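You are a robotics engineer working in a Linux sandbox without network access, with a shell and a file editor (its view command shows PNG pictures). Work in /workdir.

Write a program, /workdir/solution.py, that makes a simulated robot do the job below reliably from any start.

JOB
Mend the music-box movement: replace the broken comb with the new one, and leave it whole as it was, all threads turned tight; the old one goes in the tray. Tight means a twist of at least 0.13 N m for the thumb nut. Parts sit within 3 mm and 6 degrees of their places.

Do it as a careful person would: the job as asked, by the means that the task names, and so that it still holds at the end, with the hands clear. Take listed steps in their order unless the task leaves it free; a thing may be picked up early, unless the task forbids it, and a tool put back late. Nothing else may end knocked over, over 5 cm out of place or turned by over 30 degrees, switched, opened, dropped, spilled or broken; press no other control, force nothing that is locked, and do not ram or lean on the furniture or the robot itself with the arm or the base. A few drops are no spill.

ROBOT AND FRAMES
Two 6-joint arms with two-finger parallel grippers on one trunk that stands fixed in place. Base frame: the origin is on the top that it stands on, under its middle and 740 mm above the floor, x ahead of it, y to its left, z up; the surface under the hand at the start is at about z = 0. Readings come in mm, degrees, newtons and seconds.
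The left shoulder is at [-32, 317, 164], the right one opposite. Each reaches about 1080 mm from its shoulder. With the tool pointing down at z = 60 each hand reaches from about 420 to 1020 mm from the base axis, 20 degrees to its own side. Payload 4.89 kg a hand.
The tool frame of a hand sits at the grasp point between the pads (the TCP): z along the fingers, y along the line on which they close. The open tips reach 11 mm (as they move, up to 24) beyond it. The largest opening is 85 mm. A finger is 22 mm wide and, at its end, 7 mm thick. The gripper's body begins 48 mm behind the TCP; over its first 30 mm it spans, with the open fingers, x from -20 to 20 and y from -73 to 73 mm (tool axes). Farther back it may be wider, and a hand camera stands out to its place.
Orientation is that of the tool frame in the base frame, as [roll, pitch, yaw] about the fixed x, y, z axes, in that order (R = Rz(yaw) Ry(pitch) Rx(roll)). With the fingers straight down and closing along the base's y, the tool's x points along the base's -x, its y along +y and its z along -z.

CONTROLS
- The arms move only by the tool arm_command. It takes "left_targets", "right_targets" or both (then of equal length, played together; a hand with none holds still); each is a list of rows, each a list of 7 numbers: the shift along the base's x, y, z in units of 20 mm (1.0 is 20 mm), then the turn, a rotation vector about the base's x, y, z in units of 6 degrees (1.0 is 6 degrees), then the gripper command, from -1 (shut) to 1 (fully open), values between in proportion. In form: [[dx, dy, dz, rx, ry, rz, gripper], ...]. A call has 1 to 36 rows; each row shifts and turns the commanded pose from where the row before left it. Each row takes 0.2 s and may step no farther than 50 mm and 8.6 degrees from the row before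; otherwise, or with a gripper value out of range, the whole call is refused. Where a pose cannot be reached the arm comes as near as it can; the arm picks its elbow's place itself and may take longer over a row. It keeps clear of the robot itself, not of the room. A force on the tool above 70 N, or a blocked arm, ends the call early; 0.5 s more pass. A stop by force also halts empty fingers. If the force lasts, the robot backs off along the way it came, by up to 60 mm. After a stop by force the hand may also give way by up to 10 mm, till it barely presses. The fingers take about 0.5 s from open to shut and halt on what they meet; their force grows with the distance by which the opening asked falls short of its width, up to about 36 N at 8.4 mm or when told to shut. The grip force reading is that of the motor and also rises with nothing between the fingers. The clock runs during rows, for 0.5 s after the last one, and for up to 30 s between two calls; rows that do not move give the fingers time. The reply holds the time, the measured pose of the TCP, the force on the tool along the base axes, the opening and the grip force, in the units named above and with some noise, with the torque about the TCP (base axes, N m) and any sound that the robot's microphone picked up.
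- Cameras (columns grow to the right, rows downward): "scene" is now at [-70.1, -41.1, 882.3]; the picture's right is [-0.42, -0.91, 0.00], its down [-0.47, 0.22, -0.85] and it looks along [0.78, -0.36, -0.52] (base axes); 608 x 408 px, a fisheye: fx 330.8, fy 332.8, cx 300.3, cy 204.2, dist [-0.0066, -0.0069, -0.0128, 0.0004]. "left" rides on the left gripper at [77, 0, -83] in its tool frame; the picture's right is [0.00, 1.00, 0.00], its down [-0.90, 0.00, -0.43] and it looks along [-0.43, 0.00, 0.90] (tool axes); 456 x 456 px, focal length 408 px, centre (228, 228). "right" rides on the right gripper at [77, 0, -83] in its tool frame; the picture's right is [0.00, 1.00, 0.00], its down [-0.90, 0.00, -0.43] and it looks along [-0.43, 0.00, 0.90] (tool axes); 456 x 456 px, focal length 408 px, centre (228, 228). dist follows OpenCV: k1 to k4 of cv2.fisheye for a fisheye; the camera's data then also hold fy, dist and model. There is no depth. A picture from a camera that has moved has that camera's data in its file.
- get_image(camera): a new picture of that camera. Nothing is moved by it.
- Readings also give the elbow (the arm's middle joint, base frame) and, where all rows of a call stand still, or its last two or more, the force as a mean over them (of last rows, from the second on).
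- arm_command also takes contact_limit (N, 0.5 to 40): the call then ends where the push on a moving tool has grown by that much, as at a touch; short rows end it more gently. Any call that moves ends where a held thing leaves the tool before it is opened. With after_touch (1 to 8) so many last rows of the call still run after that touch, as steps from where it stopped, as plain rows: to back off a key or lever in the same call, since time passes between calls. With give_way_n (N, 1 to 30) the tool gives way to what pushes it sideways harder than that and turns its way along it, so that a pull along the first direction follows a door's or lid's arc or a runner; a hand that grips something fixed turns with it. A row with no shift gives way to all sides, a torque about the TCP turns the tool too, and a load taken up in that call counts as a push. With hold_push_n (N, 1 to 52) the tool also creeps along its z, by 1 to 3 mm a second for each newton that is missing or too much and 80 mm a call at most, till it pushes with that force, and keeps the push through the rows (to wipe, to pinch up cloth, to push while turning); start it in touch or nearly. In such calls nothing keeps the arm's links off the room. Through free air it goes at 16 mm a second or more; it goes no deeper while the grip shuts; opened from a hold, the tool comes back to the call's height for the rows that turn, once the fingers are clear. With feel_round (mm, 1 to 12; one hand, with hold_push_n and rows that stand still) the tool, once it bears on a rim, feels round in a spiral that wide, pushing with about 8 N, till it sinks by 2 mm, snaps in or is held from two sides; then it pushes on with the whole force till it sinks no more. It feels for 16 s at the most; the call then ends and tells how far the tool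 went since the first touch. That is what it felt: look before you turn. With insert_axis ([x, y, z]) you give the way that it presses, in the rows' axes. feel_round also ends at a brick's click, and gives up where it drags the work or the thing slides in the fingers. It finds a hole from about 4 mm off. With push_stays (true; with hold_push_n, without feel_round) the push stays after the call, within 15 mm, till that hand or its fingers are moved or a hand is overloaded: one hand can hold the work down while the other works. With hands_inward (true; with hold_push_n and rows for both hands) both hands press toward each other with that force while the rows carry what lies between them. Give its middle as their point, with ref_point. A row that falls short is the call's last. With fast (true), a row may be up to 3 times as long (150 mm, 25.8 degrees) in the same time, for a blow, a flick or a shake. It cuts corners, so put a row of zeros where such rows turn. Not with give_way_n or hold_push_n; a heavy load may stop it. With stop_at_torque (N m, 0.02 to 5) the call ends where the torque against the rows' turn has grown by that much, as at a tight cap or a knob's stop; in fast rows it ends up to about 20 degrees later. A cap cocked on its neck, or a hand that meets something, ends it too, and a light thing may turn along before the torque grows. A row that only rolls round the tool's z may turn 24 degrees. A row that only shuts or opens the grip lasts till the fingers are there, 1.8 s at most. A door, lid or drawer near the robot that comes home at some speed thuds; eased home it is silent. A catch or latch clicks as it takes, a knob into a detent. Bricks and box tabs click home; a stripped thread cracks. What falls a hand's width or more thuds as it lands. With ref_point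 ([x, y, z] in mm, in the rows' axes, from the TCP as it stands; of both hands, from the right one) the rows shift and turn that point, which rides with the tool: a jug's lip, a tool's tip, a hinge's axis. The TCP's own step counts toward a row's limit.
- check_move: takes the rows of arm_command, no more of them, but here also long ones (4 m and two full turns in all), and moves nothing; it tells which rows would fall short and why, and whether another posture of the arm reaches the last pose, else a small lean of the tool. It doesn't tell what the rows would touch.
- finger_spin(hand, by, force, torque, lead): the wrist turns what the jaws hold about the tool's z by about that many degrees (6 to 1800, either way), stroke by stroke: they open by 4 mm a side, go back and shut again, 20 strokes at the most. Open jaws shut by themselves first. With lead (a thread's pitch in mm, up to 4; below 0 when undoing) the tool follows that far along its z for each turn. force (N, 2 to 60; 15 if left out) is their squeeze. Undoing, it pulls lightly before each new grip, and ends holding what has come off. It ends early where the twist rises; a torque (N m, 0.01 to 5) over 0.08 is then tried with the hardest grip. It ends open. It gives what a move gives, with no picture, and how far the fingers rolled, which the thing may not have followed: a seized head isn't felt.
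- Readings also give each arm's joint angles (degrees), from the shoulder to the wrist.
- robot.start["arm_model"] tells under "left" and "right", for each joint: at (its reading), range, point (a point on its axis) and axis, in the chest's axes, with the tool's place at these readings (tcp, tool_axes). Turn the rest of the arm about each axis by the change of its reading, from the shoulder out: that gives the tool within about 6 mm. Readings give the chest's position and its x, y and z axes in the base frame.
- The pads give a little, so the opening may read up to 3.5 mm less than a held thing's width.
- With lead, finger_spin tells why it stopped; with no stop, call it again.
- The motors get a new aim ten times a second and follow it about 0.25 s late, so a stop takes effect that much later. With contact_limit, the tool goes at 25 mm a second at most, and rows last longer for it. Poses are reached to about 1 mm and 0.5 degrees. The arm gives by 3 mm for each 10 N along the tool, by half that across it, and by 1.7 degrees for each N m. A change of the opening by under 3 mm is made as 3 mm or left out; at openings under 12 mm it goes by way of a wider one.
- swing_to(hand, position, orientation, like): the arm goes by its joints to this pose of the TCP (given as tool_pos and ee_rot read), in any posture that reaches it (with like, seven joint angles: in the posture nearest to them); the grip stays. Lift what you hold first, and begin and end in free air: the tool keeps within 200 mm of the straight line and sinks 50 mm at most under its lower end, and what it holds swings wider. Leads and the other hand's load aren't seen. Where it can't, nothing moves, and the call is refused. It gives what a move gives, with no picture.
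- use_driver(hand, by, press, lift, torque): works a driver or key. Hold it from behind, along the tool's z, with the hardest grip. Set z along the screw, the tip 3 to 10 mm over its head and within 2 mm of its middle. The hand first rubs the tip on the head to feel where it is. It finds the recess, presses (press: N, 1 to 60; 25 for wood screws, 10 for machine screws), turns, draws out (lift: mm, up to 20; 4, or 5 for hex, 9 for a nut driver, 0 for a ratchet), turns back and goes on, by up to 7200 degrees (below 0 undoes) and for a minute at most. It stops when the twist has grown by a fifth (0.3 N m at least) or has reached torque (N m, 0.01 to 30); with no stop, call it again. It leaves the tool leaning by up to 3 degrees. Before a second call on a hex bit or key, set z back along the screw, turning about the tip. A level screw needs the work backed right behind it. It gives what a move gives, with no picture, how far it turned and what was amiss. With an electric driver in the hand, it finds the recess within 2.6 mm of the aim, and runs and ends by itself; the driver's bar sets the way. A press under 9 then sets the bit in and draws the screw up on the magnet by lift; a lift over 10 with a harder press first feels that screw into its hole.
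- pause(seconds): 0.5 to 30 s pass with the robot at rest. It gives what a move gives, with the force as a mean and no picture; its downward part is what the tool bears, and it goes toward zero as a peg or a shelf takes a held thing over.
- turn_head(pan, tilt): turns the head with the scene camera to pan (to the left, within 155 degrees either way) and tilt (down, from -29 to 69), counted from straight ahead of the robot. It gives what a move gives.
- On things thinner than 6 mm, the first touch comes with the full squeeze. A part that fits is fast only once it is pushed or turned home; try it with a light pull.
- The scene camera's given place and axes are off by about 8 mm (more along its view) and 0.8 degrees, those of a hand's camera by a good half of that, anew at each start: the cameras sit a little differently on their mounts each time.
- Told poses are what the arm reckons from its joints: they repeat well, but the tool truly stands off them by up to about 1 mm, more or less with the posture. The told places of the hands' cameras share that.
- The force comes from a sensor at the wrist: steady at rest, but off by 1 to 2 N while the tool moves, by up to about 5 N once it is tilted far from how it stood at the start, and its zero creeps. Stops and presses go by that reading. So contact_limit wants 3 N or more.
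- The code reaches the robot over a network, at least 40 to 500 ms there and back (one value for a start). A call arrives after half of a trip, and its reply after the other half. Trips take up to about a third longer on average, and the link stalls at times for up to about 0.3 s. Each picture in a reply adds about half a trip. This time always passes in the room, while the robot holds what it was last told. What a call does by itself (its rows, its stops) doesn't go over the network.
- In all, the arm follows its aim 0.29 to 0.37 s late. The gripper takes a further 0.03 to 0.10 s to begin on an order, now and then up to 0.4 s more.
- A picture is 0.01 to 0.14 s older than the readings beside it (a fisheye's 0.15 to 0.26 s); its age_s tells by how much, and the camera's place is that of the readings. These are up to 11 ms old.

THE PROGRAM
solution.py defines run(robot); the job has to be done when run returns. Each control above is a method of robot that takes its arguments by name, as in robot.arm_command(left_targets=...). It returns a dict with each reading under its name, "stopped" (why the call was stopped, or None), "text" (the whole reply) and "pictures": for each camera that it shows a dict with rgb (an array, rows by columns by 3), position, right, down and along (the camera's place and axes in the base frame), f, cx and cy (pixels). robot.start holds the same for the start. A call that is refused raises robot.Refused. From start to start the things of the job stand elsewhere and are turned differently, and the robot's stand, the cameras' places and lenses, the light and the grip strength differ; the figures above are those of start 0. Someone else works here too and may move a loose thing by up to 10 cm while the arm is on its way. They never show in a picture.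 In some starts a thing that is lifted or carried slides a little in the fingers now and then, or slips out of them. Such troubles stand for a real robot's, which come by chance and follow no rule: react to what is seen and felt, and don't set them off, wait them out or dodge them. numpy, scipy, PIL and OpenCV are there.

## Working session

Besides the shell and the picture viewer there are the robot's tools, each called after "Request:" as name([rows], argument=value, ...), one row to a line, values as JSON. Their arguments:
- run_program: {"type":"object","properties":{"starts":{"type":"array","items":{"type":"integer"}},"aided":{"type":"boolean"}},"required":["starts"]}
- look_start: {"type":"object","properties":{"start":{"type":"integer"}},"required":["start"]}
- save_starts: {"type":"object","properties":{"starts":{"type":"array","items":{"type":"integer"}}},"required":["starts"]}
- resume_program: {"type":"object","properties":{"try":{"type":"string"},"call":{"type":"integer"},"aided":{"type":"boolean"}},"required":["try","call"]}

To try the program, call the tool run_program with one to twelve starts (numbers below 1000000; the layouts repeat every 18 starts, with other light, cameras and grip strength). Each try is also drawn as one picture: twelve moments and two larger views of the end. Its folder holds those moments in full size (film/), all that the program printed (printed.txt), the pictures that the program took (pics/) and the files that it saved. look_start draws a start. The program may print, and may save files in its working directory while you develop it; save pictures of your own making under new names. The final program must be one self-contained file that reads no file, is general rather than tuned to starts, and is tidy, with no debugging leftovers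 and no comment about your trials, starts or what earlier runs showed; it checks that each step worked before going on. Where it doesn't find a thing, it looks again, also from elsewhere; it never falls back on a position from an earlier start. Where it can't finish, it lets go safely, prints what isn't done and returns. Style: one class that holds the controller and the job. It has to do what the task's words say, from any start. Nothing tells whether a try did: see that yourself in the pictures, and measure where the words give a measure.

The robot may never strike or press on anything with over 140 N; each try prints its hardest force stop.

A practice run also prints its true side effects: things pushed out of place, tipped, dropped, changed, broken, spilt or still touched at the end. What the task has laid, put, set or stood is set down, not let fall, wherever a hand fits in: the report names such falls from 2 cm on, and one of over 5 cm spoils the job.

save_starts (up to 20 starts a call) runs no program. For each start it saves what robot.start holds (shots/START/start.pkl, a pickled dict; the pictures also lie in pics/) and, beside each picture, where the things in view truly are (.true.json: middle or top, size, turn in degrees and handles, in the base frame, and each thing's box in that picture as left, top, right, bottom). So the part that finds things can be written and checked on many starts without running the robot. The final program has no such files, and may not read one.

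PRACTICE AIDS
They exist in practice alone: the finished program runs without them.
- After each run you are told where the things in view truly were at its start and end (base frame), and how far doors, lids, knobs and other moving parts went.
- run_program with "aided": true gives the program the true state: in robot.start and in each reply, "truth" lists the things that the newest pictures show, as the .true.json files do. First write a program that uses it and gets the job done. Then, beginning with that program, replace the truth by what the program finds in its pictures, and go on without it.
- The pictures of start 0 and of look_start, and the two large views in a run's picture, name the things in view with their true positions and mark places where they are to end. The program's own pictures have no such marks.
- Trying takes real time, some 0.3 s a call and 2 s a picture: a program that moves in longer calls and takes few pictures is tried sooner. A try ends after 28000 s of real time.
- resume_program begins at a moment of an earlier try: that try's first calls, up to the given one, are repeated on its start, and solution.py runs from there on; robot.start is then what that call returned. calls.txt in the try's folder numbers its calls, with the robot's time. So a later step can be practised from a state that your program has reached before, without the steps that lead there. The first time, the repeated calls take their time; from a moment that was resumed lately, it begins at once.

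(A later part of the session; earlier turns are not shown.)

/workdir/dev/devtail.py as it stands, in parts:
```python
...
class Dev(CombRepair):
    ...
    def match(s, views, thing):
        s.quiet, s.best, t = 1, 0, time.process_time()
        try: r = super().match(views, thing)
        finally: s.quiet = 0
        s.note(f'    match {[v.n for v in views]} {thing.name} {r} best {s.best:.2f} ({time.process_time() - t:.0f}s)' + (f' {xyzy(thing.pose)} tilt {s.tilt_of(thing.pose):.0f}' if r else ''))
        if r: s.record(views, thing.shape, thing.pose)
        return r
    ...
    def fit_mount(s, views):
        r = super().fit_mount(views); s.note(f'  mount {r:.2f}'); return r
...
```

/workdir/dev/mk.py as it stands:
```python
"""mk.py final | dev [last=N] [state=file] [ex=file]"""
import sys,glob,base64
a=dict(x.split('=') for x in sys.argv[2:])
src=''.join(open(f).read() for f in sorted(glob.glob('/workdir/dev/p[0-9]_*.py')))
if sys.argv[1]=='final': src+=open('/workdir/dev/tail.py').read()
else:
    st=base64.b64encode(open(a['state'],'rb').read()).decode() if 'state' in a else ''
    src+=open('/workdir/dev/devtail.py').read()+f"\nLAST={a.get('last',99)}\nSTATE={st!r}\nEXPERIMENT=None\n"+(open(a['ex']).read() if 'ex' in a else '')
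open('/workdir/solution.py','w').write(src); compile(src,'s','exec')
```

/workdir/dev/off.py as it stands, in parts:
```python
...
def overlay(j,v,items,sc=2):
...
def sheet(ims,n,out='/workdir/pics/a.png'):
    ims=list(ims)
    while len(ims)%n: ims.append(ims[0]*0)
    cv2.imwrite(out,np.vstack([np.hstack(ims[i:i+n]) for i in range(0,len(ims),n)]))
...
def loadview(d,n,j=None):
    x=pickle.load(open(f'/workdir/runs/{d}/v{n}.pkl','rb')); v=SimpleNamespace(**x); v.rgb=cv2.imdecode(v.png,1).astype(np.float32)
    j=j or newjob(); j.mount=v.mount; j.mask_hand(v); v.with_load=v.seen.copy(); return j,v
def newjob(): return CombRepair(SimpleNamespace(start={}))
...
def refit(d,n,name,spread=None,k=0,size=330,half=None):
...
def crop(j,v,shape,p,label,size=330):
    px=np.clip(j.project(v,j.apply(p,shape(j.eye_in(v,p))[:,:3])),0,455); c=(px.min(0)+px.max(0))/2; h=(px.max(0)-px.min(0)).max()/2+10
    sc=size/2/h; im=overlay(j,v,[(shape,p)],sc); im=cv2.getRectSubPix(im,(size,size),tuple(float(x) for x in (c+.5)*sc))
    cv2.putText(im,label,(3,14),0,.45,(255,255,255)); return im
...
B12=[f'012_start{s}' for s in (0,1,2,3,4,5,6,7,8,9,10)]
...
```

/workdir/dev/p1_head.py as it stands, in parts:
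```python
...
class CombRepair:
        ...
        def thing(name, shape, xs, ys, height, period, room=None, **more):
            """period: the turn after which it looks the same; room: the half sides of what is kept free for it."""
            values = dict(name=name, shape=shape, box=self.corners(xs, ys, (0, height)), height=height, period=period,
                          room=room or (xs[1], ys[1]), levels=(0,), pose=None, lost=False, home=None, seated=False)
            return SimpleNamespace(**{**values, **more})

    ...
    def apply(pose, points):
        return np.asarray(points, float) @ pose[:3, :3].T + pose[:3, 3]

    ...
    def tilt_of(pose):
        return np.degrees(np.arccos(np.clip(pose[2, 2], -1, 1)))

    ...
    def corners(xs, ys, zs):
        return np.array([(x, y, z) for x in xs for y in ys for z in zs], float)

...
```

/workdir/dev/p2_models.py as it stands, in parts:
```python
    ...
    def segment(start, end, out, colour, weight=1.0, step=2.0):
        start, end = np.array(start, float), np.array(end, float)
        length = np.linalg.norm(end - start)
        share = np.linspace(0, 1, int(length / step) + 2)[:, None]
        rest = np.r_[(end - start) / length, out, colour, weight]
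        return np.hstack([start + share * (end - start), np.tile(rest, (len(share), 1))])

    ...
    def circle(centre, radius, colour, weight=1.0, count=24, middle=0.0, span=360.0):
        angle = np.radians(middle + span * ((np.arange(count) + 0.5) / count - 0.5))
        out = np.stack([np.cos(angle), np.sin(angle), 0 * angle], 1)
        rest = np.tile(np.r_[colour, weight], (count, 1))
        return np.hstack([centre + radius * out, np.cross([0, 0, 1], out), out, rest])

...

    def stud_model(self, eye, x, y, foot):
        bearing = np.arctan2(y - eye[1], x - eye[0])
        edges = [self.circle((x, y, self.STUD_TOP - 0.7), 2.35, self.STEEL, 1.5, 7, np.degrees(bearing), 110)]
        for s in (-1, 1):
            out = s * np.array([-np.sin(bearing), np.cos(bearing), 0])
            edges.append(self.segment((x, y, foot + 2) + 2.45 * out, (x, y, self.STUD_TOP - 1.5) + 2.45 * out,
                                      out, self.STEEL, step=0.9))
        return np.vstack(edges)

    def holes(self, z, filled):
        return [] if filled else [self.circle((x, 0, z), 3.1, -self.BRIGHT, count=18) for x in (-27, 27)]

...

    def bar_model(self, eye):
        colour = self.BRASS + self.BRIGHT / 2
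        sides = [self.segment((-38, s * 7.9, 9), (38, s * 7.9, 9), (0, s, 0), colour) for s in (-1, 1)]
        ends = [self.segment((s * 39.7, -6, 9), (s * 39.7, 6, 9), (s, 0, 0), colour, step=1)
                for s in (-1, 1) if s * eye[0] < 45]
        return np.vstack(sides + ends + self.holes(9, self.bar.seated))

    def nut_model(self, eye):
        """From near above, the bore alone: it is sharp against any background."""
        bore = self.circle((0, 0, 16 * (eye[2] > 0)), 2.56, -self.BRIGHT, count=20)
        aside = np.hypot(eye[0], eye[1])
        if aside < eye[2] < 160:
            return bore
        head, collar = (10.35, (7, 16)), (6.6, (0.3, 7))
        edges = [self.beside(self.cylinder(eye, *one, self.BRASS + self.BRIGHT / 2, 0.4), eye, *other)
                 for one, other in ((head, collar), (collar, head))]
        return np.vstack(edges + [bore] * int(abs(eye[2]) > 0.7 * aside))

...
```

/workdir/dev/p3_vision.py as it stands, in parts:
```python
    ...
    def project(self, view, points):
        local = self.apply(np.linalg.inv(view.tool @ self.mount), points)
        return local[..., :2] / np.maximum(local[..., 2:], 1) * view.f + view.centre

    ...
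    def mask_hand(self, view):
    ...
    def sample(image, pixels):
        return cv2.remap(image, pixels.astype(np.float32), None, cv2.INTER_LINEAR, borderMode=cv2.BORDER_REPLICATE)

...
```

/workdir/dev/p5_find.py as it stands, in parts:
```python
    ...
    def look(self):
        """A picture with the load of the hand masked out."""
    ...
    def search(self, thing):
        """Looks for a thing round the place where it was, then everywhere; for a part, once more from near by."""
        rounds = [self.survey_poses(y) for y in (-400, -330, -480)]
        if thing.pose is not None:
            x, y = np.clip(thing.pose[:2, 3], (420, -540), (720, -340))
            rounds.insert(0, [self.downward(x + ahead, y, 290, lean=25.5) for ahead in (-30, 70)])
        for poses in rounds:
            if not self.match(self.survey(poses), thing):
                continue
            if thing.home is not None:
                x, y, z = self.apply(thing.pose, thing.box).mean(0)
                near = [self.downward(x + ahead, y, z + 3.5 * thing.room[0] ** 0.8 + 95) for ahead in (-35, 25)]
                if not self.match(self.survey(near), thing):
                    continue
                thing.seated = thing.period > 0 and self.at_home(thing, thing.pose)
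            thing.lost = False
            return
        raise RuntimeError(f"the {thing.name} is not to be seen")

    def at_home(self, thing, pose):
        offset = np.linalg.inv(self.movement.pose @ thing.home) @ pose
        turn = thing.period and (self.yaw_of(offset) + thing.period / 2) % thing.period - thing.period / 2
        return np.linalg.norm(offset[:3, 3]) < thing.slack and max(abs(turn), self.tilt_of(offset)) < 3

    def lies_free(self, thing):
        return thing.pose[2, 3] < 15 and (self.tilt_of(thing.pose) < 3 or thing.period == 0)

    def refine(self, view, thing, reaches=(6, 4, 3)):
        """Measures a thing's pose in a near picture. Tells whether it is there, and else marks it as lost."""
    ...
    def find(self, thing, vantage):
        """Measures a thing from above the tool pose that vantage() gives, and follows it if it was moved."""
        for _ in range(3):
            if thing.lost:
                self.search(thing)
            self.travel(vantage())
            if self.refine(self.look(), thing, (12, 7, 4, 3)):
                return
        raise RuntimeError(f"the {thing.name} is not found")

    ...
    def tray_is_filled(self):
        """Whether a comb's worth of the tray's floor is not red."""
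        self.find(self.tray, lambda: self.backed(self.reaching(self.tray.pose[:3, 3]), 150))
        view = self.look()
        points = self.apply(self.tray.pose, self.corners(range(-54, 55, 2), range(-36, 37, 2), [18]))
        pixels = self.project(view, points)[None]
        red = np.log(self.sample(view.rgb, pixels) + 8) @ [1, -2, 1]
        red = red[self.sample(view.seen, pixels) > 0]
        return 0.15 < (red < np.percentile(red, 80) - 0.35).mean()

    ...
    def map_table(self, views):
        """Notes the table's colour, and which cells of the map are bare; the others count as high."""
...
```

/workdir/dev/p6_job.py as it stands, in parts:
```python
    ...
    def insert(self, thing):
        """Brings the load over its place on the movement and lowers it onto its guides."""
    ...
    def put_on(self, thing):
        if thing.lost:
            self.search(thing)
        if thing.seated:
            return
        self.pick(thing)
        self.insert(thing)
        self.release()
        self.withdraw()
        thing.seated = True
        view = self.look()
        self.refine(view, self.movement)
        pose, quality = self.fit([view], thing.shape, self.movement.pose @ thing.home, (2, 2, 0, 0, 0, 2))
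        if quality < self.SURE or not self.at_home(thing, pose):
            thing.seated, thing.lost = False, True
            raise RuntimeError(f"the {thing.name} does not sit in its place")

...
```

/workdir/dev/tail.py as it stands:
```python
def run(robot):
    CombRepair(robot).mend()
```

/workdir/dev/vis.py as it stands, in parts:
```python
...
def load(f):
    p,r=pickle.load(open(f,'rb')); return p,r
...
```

View /workdir/pics/a.png

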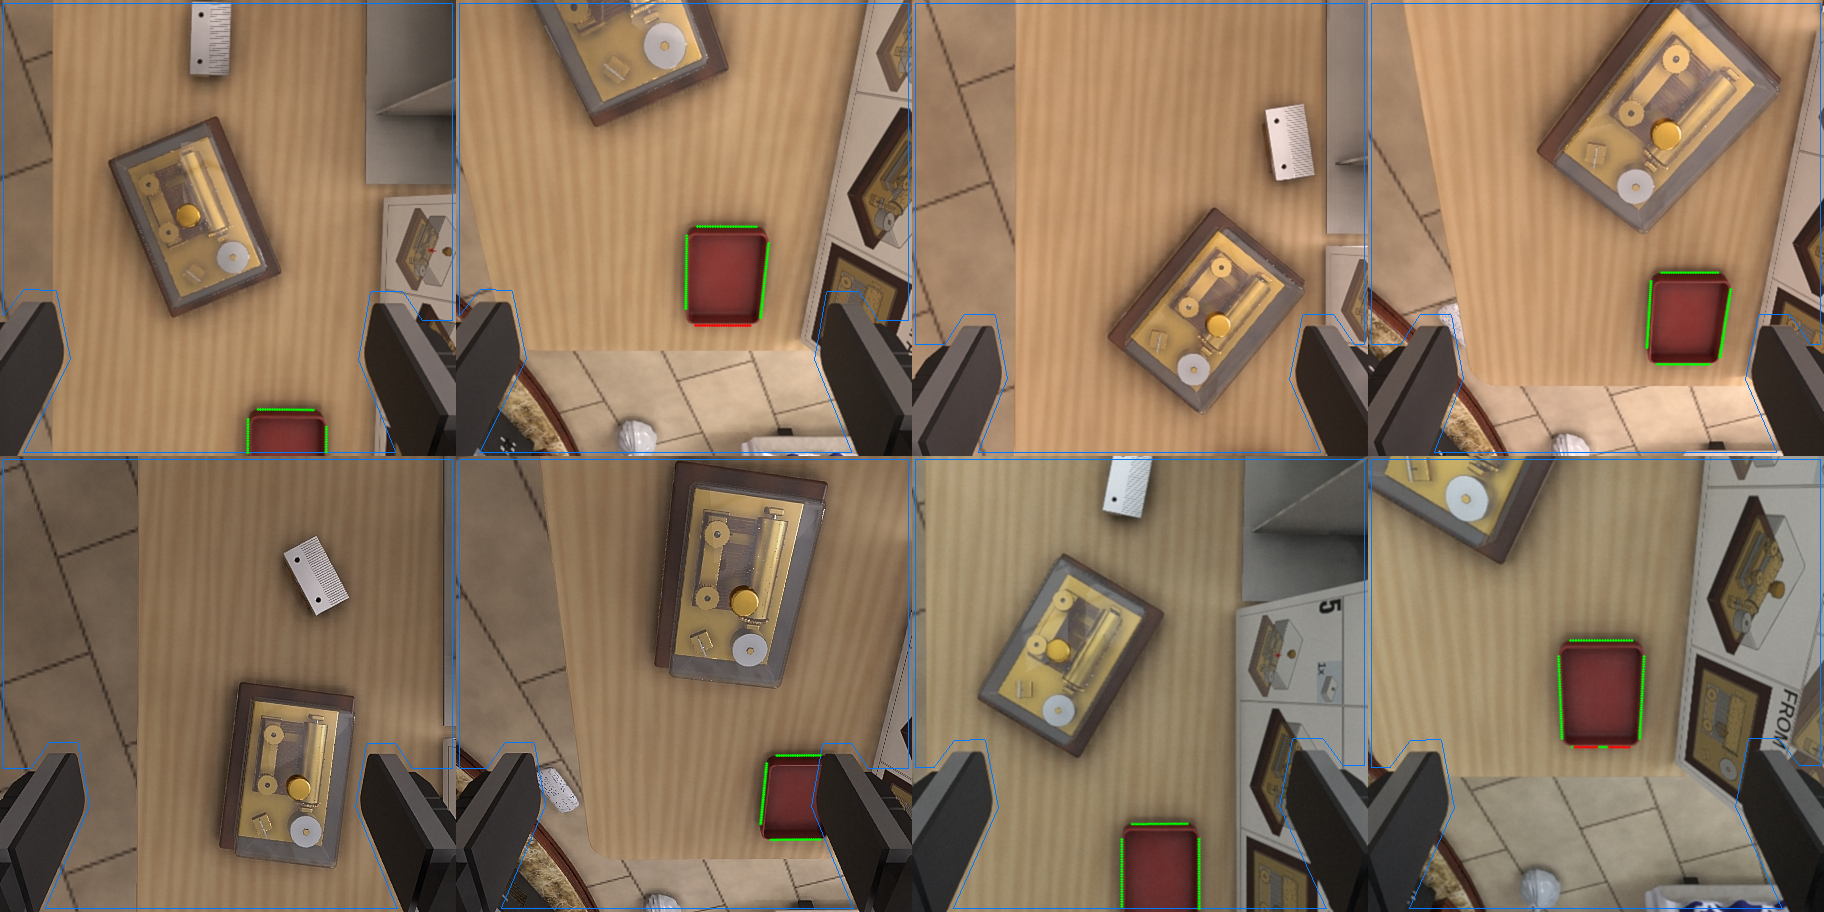

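```bash
cd /workdir/dev && python3 t11.py 2>&1 | cut -c1-200
```

```text
('bar_model', 'held', 'near', True) 49 [0.65 0.87] ['0.28@9:22', '0.41@5:41', '0.41@5:21', '0.48@3:41']
('bar_model', 'loose', 'far', True) 9 [0.98 0.98] ['0.98@10:36', '0.98@4:36', '0.98@2:36', '0.98@6:36']
('bar_model', 'loose', 'near', True) 9 [0.94 0.98] ['0.83@10:37', '0.97@0:37', '0.98@2:37', '0.98@4:37']
('bar_model', 'on', 'far', True) 1 [0.34 0.34] ['0.34@6:42']
('bar_model', 'on', 'near', True) 19 [0.65 0.89] ['0.28@1:20', '0.48@9:21', '0.69@2:42', '0.69@5:20']
('comb_model', 'held', 'near', True) 33 [0.56 0.98] ['0.54@9:42', '0.54@9:34', '0.56@9:36', '0.56@9:44']
('comb_model', 'loose', 'far', True) 10 [0.99 0.99] ['0.99@4:29', '0.99@2:29', '0.99@0:29', '0.99@3:29']
('comb_model', 'loose', 'near', True) 10 [0.99 0.99] ['0.99@2:30', '0.99@5:30', '0.99@8:30', '0.99@9:31']
('comb_model', 'on', 'far', True) 5 [0.96 0.99] ['0.96@6:35', '0.96@7:35', '0.99@4:35', '0.99@8:35']
('comb_model', 'on', 'near', True) 4 [0.96 0.97] ['0.96@0:35', '0.96@3:35', '0.98@2:35', '0.98@5:35']
('cover_model', 'held', 'far', True) 57 [0.7  0.88] ['0.54@6:77', '0.58@6:79', '0.63@6:80', '0.64@6:74']
('cover_model', 'loose', 'far', True) 24 [0.72 0.88] ['0.66@6:70', '0.70@6:76', '0.71@6:75', '0.76@6:69']
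('cover_model', 'on', 'far', True) 19 [0.73 0.88] ['0.67@6:81', '0.71@10:66', '0.74@6:8', '0.82@3:61']
('movement_model', 'loose', 'far', False) 6 [0.49 0.64] ['0.67@10:47', '0.71@10:49', '0.72@10:46']
('movement_model', 'loose', 'far', True) 113 [0.91 0.97] ['0.87@6:60', '0.87@10:57', '0.87@9:12', '0.90@6:54']
('nut_model', 'held', 'near', True) 81 [0.95 0.95] ['0.95@9:14', '0.95@7:17', '0.95@3:17', '0.95@2:17']
('nut_model', 'loose', 'far', False) 44 [0.17 0.4 ] ['0.86@0:75', '0.96@0:70', '0.97@0:80']
('nut_model', 'loose', 'far', True) 22 [0.94 0.98] ['0.32@0:52', '0.94@8:43', '0.94@0:43', '0.94@4:43']
('nut_model', 'loose', 'near', False) 3 [0. 0.] ['0.00@0:50', '0.00@7:50', '0.95@0:84']
('nut_model', 'loose', 'near', True) 18 [0.95 0.95] ['0.95@8:44', '0.95@8:50', '0.95@0:44', '0.95@2:44']
('nut_model', 'on', 'near', False) 1 [0.35 0.35] ['0.35@10:52']
('nut_model', 'on', 'near', True) 38 [0.95 0.95] ['0.95@1:16', '0.95@3:12', '0.95@3:16', '0.95@4:16']
('old_comb_model', 'held', 'near', False) 4 [0.42 0.63] ['0.58@3:27', '0.69@6:27', '0.74@5:27']
('old_comb_model', 'held', 'near', True) 17 [0.  0.8] ['-0.00@10:25', '0.00@8:25', '0.00@5:25', '0.80@4:27']
('old_comb_model', 'loose', 'far', False) 5 [0.51 0.53] ['0.53@1:30', '0.54@1:28', '0.60@1:26']
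('old_comb_model', 'loose', 'far', True) 10 [0.24 0.24] ['0.24@8:28', '0.24@9:29', '0.24@0:28', '0.24@3:28']
('old_comb_model', 'on', 'near', True) 11 [0.99 0.99] ['0.99@10:24', '0.99@7:24', '0.99@8:24', '0.99@9:25']
('shape', 'loose', 'far', False) 3 [0.32 0.49] ['0.28@7:63', '0.49@5:59', '0.72@10:51']
('shape', 'loose', 'far', True) 95 [0.86 0.95] ['0.63@9:13', '0.69@4:24', '0.70@10:24', '0.70@9:25']
('shape', 'loose', 'near', True) 3 [0.69 0.7 ] ['0.68@1:24', '0.70@0:24', '0.80@2:24']
('tray_model', 'loose', 'far', True) 10 [0.98 0.99] ['0.93@7:26', '0.99@5:26', '0.99@4:26', '0.99@8:26']
```

```bash
cd /workdir/dev && grep -n "view 4[5-9]\|view 5[0-9]\|view 6" ../runs/012_start0/log.txt | head -30; python3 - <<'EOF'
import sys; sys.path.insert(0,'.')
from off import *
ims=[]
for n in (50,51,52,53,54,55):
    j,v=loadview('012_start0',n); ims.append(overlay(j,v,[],0.8)); print(n,[(t['name'],t['centre'],t['tilt'],t['yaw']) for t in v.truth if 'nut' in t['name']])
sheet(ims,3)
EOF
```

```text
18:  view 6 at [ 453.9 -316.1   46.2    0. ]
301:  view 45 at [ 491.2  -535.4    27.8     0.24]
307:  view 46 at [ 595.9  -479.5   117.    111.87]
311:  view 47 at [ 596.5  -477.9   114.9   111.83]
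332:  view 48 at [ 594.3  -477.2   118.1   -42.66]
336:  view 49 at [ 571.1  -315.6   118.6    -0.32]
340:  view 50 at [ 571.7  -316.1    49.6     0.18]
346:  view 51 at [ 571.5  -315.9   118.1     0.18]
350:  view 52 at [ 550.9  -316.4   249.6    -0.33]
354:  view 53 at [ 637.   -264.7   118.3     0.02]
358:  view 54 at [ 616.5  -265.7   250.      0.02]
362:  view 55 at [ 454.2  -399.4   391.8    -0.05]
364:  view 56 at [ 674.2  -400.8   392.      0.05]
366:  view 57 at [ 739.6  -379.8   340.6    -0.05]
374:  view 58 at [ 894.7  -336.9   117.7    -0.05]
378:  view 59 at [ 780.2  -337.7   250.2    -0.02]
382:  view 60 at [ 453.6  -400.3   392.8    -0.07]
384:  view 61 at [ 674.   -400.1   391.4    -0.03]
386:  view 62 at [ 740.2  -380.1   340.8    -0.01]
396:  view 63 at [ 894.1  -337.8   117.     -0.01]
400:  view 64 at [ 780.3 -337.1  250.5    0. ]
404:  view 65 at [ 453.7  -400.4   392.4    -0.06]
406:  view 66 at [ 674.2  -399.3   391.8    -0.02]
408:  view 67 at [ 740.   -380.3   339.7     0.24]
416:  view 68 at [ 894.7  -337.7   118.      0.24]
420:  view 69 at [ 780.1  -337.9   249.8    -0.28]
50 []
51 [('thumb nut', [640.0, -264.0, 11.0], 90, -50.0)]
52 [('thumb nut', [595.0, -477.0, 61.0], 0, 92.0), ('thumb nut', [640.0, -264.0, 11.0], 90, -50.0)]
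53 [('thumb nut', [640.0, -264.0, 11.0], 90, -50.0)]
54 [('thumb nut', [640.0, -264.0, 11.0], 90, -50.0)]
55 [('thumb nut', [595.0, -477.0, 61.0], 0, 92.0)]
```

View /workdir/pics/a.png

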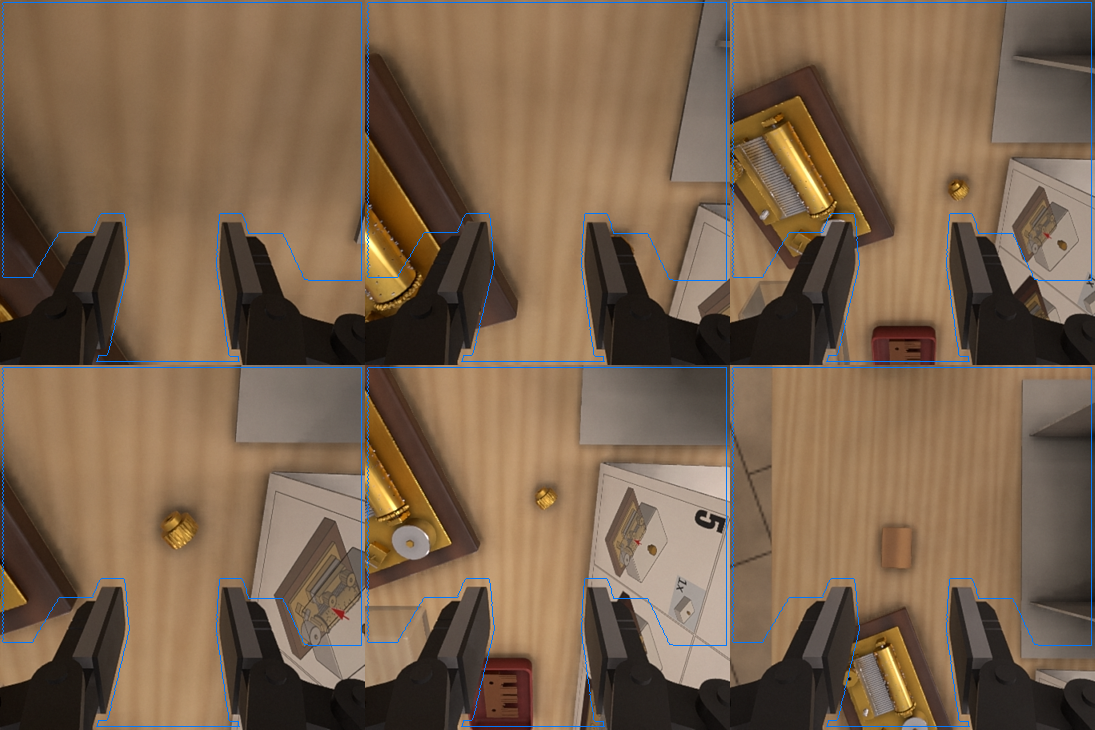

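```bash
cd /workdir/dev && cat > t16.py <<'EOF'
from off import *
ims=[]
d='012_start0'
j=newjob(); V=[loadview(d,n,j)[1] for n in range(1,7)]
j.fit_mount(V[3:]); views=V[:3]
for v in views: j.mask_hand(v)
j.map_table(views); j.match(views,j.movement)
nut=j.nuts[1]; nut.hold=np.eye(4); nut.seated=False
f0=j.fit
for ns in ([52],[53],[54],[52,54],[53,54],[55,56,57]):
    vs=[loadview(d,n,j)[1] for n in ns]; Q=[]
    def fit(*a,**k):
        r=f0(*a,**k); Q.append(r); return r
    j.fit=fit; t=time.time(); ok=j.match(vs,nut)
    Q.sort(key=lambda r:-r[1])
    print(ns,ok,len(Q),f'{time.time()-t:.0f}s')
    for p,q in Q[:5]: print('    ',j.apply(p,[0,0,10]),'tilt',j.tilt_of(p).round(),'toward',np.degrees(np.arctan2(p[1,2],p[0,2])).round(),round(q,2))
    ims.append(crop(j,vs[0],nut.shape,Q[0][0],str(ns),250))
for d,n in (('1',20),('9',21),('6',42),('5',41),('3',41),('2',42)):
    ims.append(refit('012_start'+d,n,'bar_model',(2,2,0,0,0,2),size=250))
sheet(ims,6)
EOF
python3 t16.py
```

```text
[52] True 46 1s
     [ 639.8  -264.     10.29] tilt 92.0 toward 40.0 0.96
     [ 639.5  -264.03   11.  ] tilt 90.0 toward 41.0 0.93
     [ 638.69 -264.09   11.59] tilt 88.0 toward 150.0 0.81
     [ 639.   -264.04   11.  ] tilt 90.0 toward 146.0 0.79
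     [ 639.12 -264.15   11.27] tilt 86.0 toward -179.0 0.77
[53] True 81 2s
     [ 640.27 -262.87   11.63] tilt 91.0 toward 41.0 0.84
     [ 640.6 -262.7   11.3] tilt 56.0 toward 52.0 0.83
     [ 640.56 -262.85   11.  ] tilt 90.0 toward 41.0 0.82
     [ 630.76 -264.28   33.3 ] tilt 56.0 toward 136.0 0.76
     [ 631.46 -264.54   32.55] tilt 61.0 toward 136.0 0.74
[54] True 45 1s
     [ 640.3  -263.34   11.  ] tilt 90.0 toward 42.0 0.87
     [ 640.51 -263.3    10.6 ] tilt 88.0 toward 41.0 0.82
     [ 639.77 -263.69   11.3 ] tilt 56.0 toward 48.0 0.63
     [ 640.74 -264.19    8.63] tilt 100.0 toward -57.0 0.61
     [ 640.56 -263.36   11.  ] tilt 90.0 toward -52.0 0.58
[52, 54] True 88 3s
     [ 641.   -263.56    8.19] tilt 91.0 toward 40.0 0.91
     [ 640.99 -263.56    8.2 ] tilt 91.0 toward 40.0 0.9
     [ 639.86 -263.7    11.  ] tilt 90.0 toward 41.0 0.74
     [ 639.86 -263.7    11.  ] tilt 90.0 toward 41.0 0.72
     [ 639.4 -264.3   11.3] tilt 56.0 toward -82.0 0.69
[53, 54] True 122 4s
     [ 640.5  -263.01   11.  ] tilt 90.0 toward 41.0 0.83
     [ 640.5  -263.01   11.  ] tilt 90.0 toward 41.0 0.83
     [ 640.18 -263.     11.85] tilt 90.0 toward 41.0 0.83
     [ 640.18 -263.     11.86] tilt 90.0 toward 41.0 0.83
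     [ 640.56 -262.82   11.3 ] tilt 56.0 toward 51.0 0.7
[55, 56, 57] True 164 7s
     [ 640.34 -263.77   10.28] tilt 91.0 toward 40.0 0.82
     [ 640.36 -263.74   10.23] tilt 91.0 toward 39.0 0.82
     [ 640.39 -263.87   11.  ] tilt 90.0 toward 40.0 0.79
     [ 640.42 -263.81   11.  ] tilt 90.0 toward 42.0 0.75
     [ 640.96 -269.8    33.  ] tilt 90.0 toward 42.0 0.65
```

View /workdir/pics/a.png

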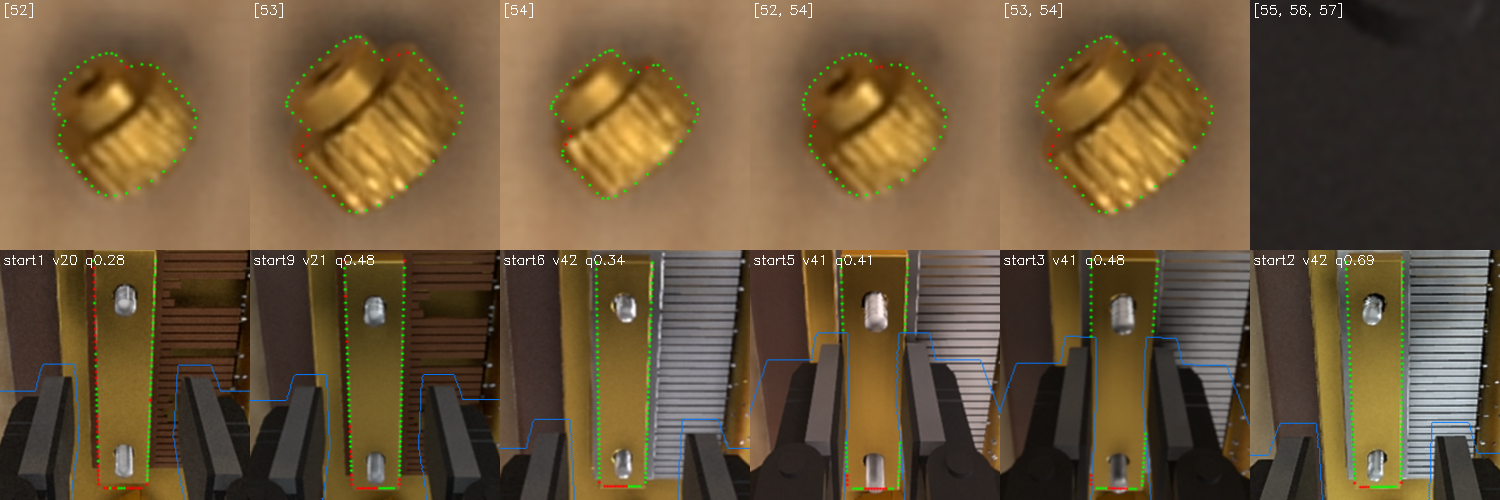

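```bash
cd /workdir/dev && python3 - <<'EOF'
import re
s=open('p2_models.py').read()
old=s[s.index("    def stud_model"):s.index("    def holes")]
new='''    def stud_tip(self, eye, x, y, z):
        return self.circle((x, y, z - 0.7), 2.35, self.STEEL, 1.5, 7, np.degrees(np.arctan2(y - eye[1], x - eye[0])), 110)

    def stud_model(self, eye, x, y, foot):
        bearing = np.arctan2(y - eye[1], x - eye[0])
        edges = [self.stud_tip(eye, x, y, self.STUD_TOP)]
        for s in (-1, 1):
            out = s * np.array([-np.sin(bearing), np.cos(bearing), 0])
            edges.append(self.segment((x, y, foot + 2) + 2.45 * out, (x, y, self.STUD_TOP - 1.5) + 2.45 * out,
                                      out, self.STEEL, step=0.9))
        return np.vstack(edges)

'''
s=s.replace(old,new)
old=s[s.index("    def bar_model"):s.index("    def nut_model")]
new='''    def bar_model(self, eye):
        """In its place its ends are lost against the plate, and the studs stand in for them."""
        colour = self.BRASS + self.BRIGHT / 2
        edges = [self.segment((-38, s * 7.9, 9), (38, s * 7.9, 9), (0, s, 0), colour) for s in (-1, 1)]
        if self.bar.seated:
            return np.vstack(edges + [self.stud_tip(eye, x, 0, self.STUD_TOP - self.bar.home[2, 3]) for x in (-27, 27)])
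        edges += [self.segment((s * 39.7, -6, 9), (s * 39.7, 6, 9), (s, 0, 0), colour, step=1)
                  for s in (-1, 1) if s * eye[0] < 45]
        return np.vstack(edges + self.holes(9, False))

'''
s=s.replace(old,new); open('p2_models.py','w').write(s)
EOF
cat > t17.py <<'EOF'
from off import *
import re
# "at home" hypothesis for each part, in every view that has the movement centred; split by truth
R={}
for d in B12[:10]:
    fits,_=pickle.load(open(f'../runs/{d}/fits.pkl','rb')); names=re.findall(r'fit v(\d+) (\w+) ->',open(f'../runs/{d}/log.txt').read())
    M={int(n):F for (n,nm),F in zip(names,fits) if nm in('shape','movement_model') and int(n)>6}
    last=None
    for n in range(7,90):
        try: j,v=loadview(d,n)
        except FileNotFoundError: break
        if n in M: last=M[n][2]
        if last is None or v.held: continue
        for th,nm,dy in ((j.bar,'clamp bar',0),(j.old_comb,'broken comb',11.5),(j.new_comb,'new comb',11.5),(j.cover,'dust cover',0)):
            H=last@th.home; th.seated=True
            tool=np.linalg.inv(H)@v.tool
            if np.hypot(*tool[:2,3])>12 or tool[2,3]<th.grasp[2,3]+12: continue
            c=j.apply(H,[0,dy,0]); on=lambda nm:any(t['name']==nm and np.hypot(*(j.apply(last,[0,0,0])[:2]-t['centre'][:2]))<70 and t['foot_top_z'][0]>15 for t in v.truth)
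            if th is not j.cover and (on('dust cover') or on('thumb nut')) or 'comb' in nm and on('clamp bar'): continue
            p,q=j.fit([v],th.shape,H,(2,2,0,0,0,2))
            R.setdefault((nm,on(nm),'near' if tool[2,3]-th.grasp[2,3]<45 else 'far'),[]).append((q*j.__class__.at_home(SimpleNamespace(movement=SimpleNamespace(pose=last),yaw_of=j.yaw_of,tilt_of=j.tilt_of),th,p),d[9:],n))
for k in sorted(R):
    r=sorted(R[k]); print(k,len(r),np.median([x[0] for x in r]).round(2),[f'{a:.2f}@{b}:{c}' for a,b,c in (r[:5] if k[1] else r[-4:])])
EOF
python3 t17.py
```

```text
('broken comb', False, 'far') 8 0.45 ['0.45@4:35', '0.49@0:35', '0.50@2:35', '0.78@6:35']
('broken comb', True, 'far') 11 0.99 ['0.99@2:23', '0.99@9:24', '0.99@3:23', '0.99@0:23', '0.99@8:23']
('broken comb', True, 'near') 10 0.99 ['0.99@2:24', '0.99@3:24', '0.99@8:24', '0.99@0:24', '0.99@4:24']
('clamp bar', False, 'far') 19 0.12 ['0.14@1:26', '0.16@7:23', '0.16@3:23', '0.17@1:23']
('clamp bar', True, 'far') 18 0.95 ['0.84@4:19', '0.85@0:19', '0.88@3:19', '0.89@7:19', '0.90@2:19']
('clamp bar', True, 'near') 10 0.93 ['0.86@0:20', '0.91@8:20', '0.91@7:20', '0.93@3:20', '0.93@1:20']
('dust cover', True, 'near') 28 0.9 ['0.00@9:7', '0.67@6:81', '0.74@6:8', '0.75@6:7', '0.78@0:7']
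('new comb', False, 'far') 11 0.74 ['0.79@7:23', '0.81@5:23', '0.81@2:23', '0.83@1:23']
('new comb', False, 'near') 10 0.84 ['0.85@1:24', '0.86@8:24', '0.87@4:24', '0.91@5:24']
('new comb', True, 'far') 8 0.97 ['0.96@3:35', '0.96@0:35', '0.96@7:35', '0.96@6:35', '0.98@2:35']
```

```bash
cd /workdir/dev && python3 - <<'EOF'
s=open('p5_find.py').read()
s=s.replace('''        """Looks for a thing round the place where it was, then everywhere; for a part, once more from near by."""
        rounds =''','''        """Looks for a thing in its place, round where it was, then everywhere; for a part, once more from near by."""
        if thing.period and thing.home is not None and thing.hold is not None:
            view = self.find(self.movement, lambda: self.movement.pose @ thing.home @ thing.grasp)
            if self.sits(view, thing):
                return
        rounds =''')
s=s.replace('''    def lies_free(self''','''    def sits(self, view, thing):
        """Whether a near picture shows a part in its place; if not, it is marked as lost."""
        thing.seated = True
        pose, quality = self.fit([view], thing.shape, self.movement.pose @ thing.home, (2, 2, 0, 0, 0, 2))
        thing.seated = quality > self.SURE and self.at_home(thing, pose)
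        thing.lost = not thing.seated
        if thing.seated:
            thing.pose = pose
        return thing.seated

    def lies_free(self''')
s=s.replace('''            if self.refine(self.look(), thing, (12, 7, 4, 3)):
                return
''','''            view = self.look()
            if self.refine(view, thing, (12, 7, 4, 3)):
                return view
''')
s=s.replace('''vantage() gives, and follows it if it was moved."""''','''vantage() gives, and follows it if it was moved.
        Gives the picture."""''')
open('p5_find.py','w').write(s)
s=open('p6_job.py').read()
old=s[s.index("        thing.seated = True\n        view = self.look()"):s.index('''            raise RuntimeError(f"the {thing.name} does not sit''')]
s=s.replace(old,'''        view = self.look()
        self.refine(view, self.movement)
        if not self.sits(view, thing):
''')
open('p6_job.py','w').write(s)
EOF
cat > t18.py <<'EOF'
from off import *
# tray check on the views taken after the old comb was let go, and on the ones before
import re
for d in B12:
    fits,_=pickle.load(open(f'../runs/{d}/fits.pkl','rb')); names=re.findall(r'fit v(\d+) (\w+) ->',open(f'../runs/{d}/log.txt').read())
    T=[(int(n),F[2]) for (n,nm),F in zip(names,fits) if nm=='tray_model' and int(n)>6]
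    if not T: continue
    n,P=T[-1]; out=[]
    for k in (3,n+2):
        j,v=loadview(d,k); j.mount=loadview(d,n)[1].mount; j.mask_hand(v)
        pts=j.apply(P,j.corners(range(-54,55,2),range(-36,37,2),[18])); px=j.project(v,pts)[None]
        red=np.log(j.sample(v.rgb,px)+8)@[1,-2,1]; red=red[j.sample(v.seen,px)>0]
        out.append((k,len(red),np.percentile(red,[5,20,50,80,95]),round((red<np.percentile(red,80)-.35).mean(),2)))
    print(d,*out)
EOF
python3 t18.py
```

```text
012_start0 (3, 2035, array([0.63, 0.66, 0.7 , 0.74, 0.84]), np.float64(0.0)) (28, 2035, array([0.07, 0.1 , 0.47, 0.58, 0.82]), np.float64(0.36))
012_start2 (3, 2035, array([0.51, 0.56, 0.61, 0.66, 0.72]), np.float64(0.0)) (28, 2035, array([-0.02,  0.03,  0.45,  0.56,  0.75]), np.float64(0.38))
012_start3 (3, 2035, array([0.6 , 0.63, 0.67, 0.72, 0.81]), np.float64(0.0)) (28, 2035, array([0.04, 0.07, 0.49, 0.59, 0.82]), np.float64(0.36))
012_start4 (3, 2035, array([0.5 , 0.54, 0.59, 0.63, 0.71]), np.float64(0.0)) (28, 2035, array([0.01, 0.06, 0.49, 0.57, 0.74]), np.float64(0.36))
012_start5 (3, 2035, array([0.64, 0.68, 0.72, 0.76, 0.85]), np.float64(0.0)) (28, 2035, array([0.11, 0.14, 0.6 , 0.68, 0.87]), np.float64(0.37))
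012_start6 (3, 2035, array([0.55, 0.62, 0.69, 0.75, 0.81]), np.float64(0.0)) (28, 2035, array([0.08, 0.12, 0.59, 0.72, 0.86]), np.float64(0.38))
012_start7 (3, 2035, array([0.57, 0.62, 0.66, 0.71, 0.76]), np.float64(0.0)) (28, 2035, array([0.05, 0.1 , 0.49, 0.6 , 0.8 ]), np.float64(0.38))
012_start8 (3, 2035, array([0.57, 0.61, 0.65, 0.69, 0.72]), np.float64(0.0)) (28, 2035, array([0.06, 0.09, 0.48, 0.56, 0.74]), np.float64(0.37))
012_start9 (3, 2035, array([0.57, 0.62, 0.66, 0.7 , 0.74]), np.float64(0.0)) (29, 2035, array([0.04, 0.08, 0.45, 0.55, 0.76]), np.float64(0.38))
012_start10 (3, 2035, array([0.55, 0.59, 0.63, 0.67, 0.7 ]), np.float64(0.0)) (28, 2035, array([0.06, 0.1 , 0.48, 0.57, 0.8 ]), np.float64(0.38))
```

```bash
cd /workdir/dev && python3 mk.py dev
```

```text
(no output)
```

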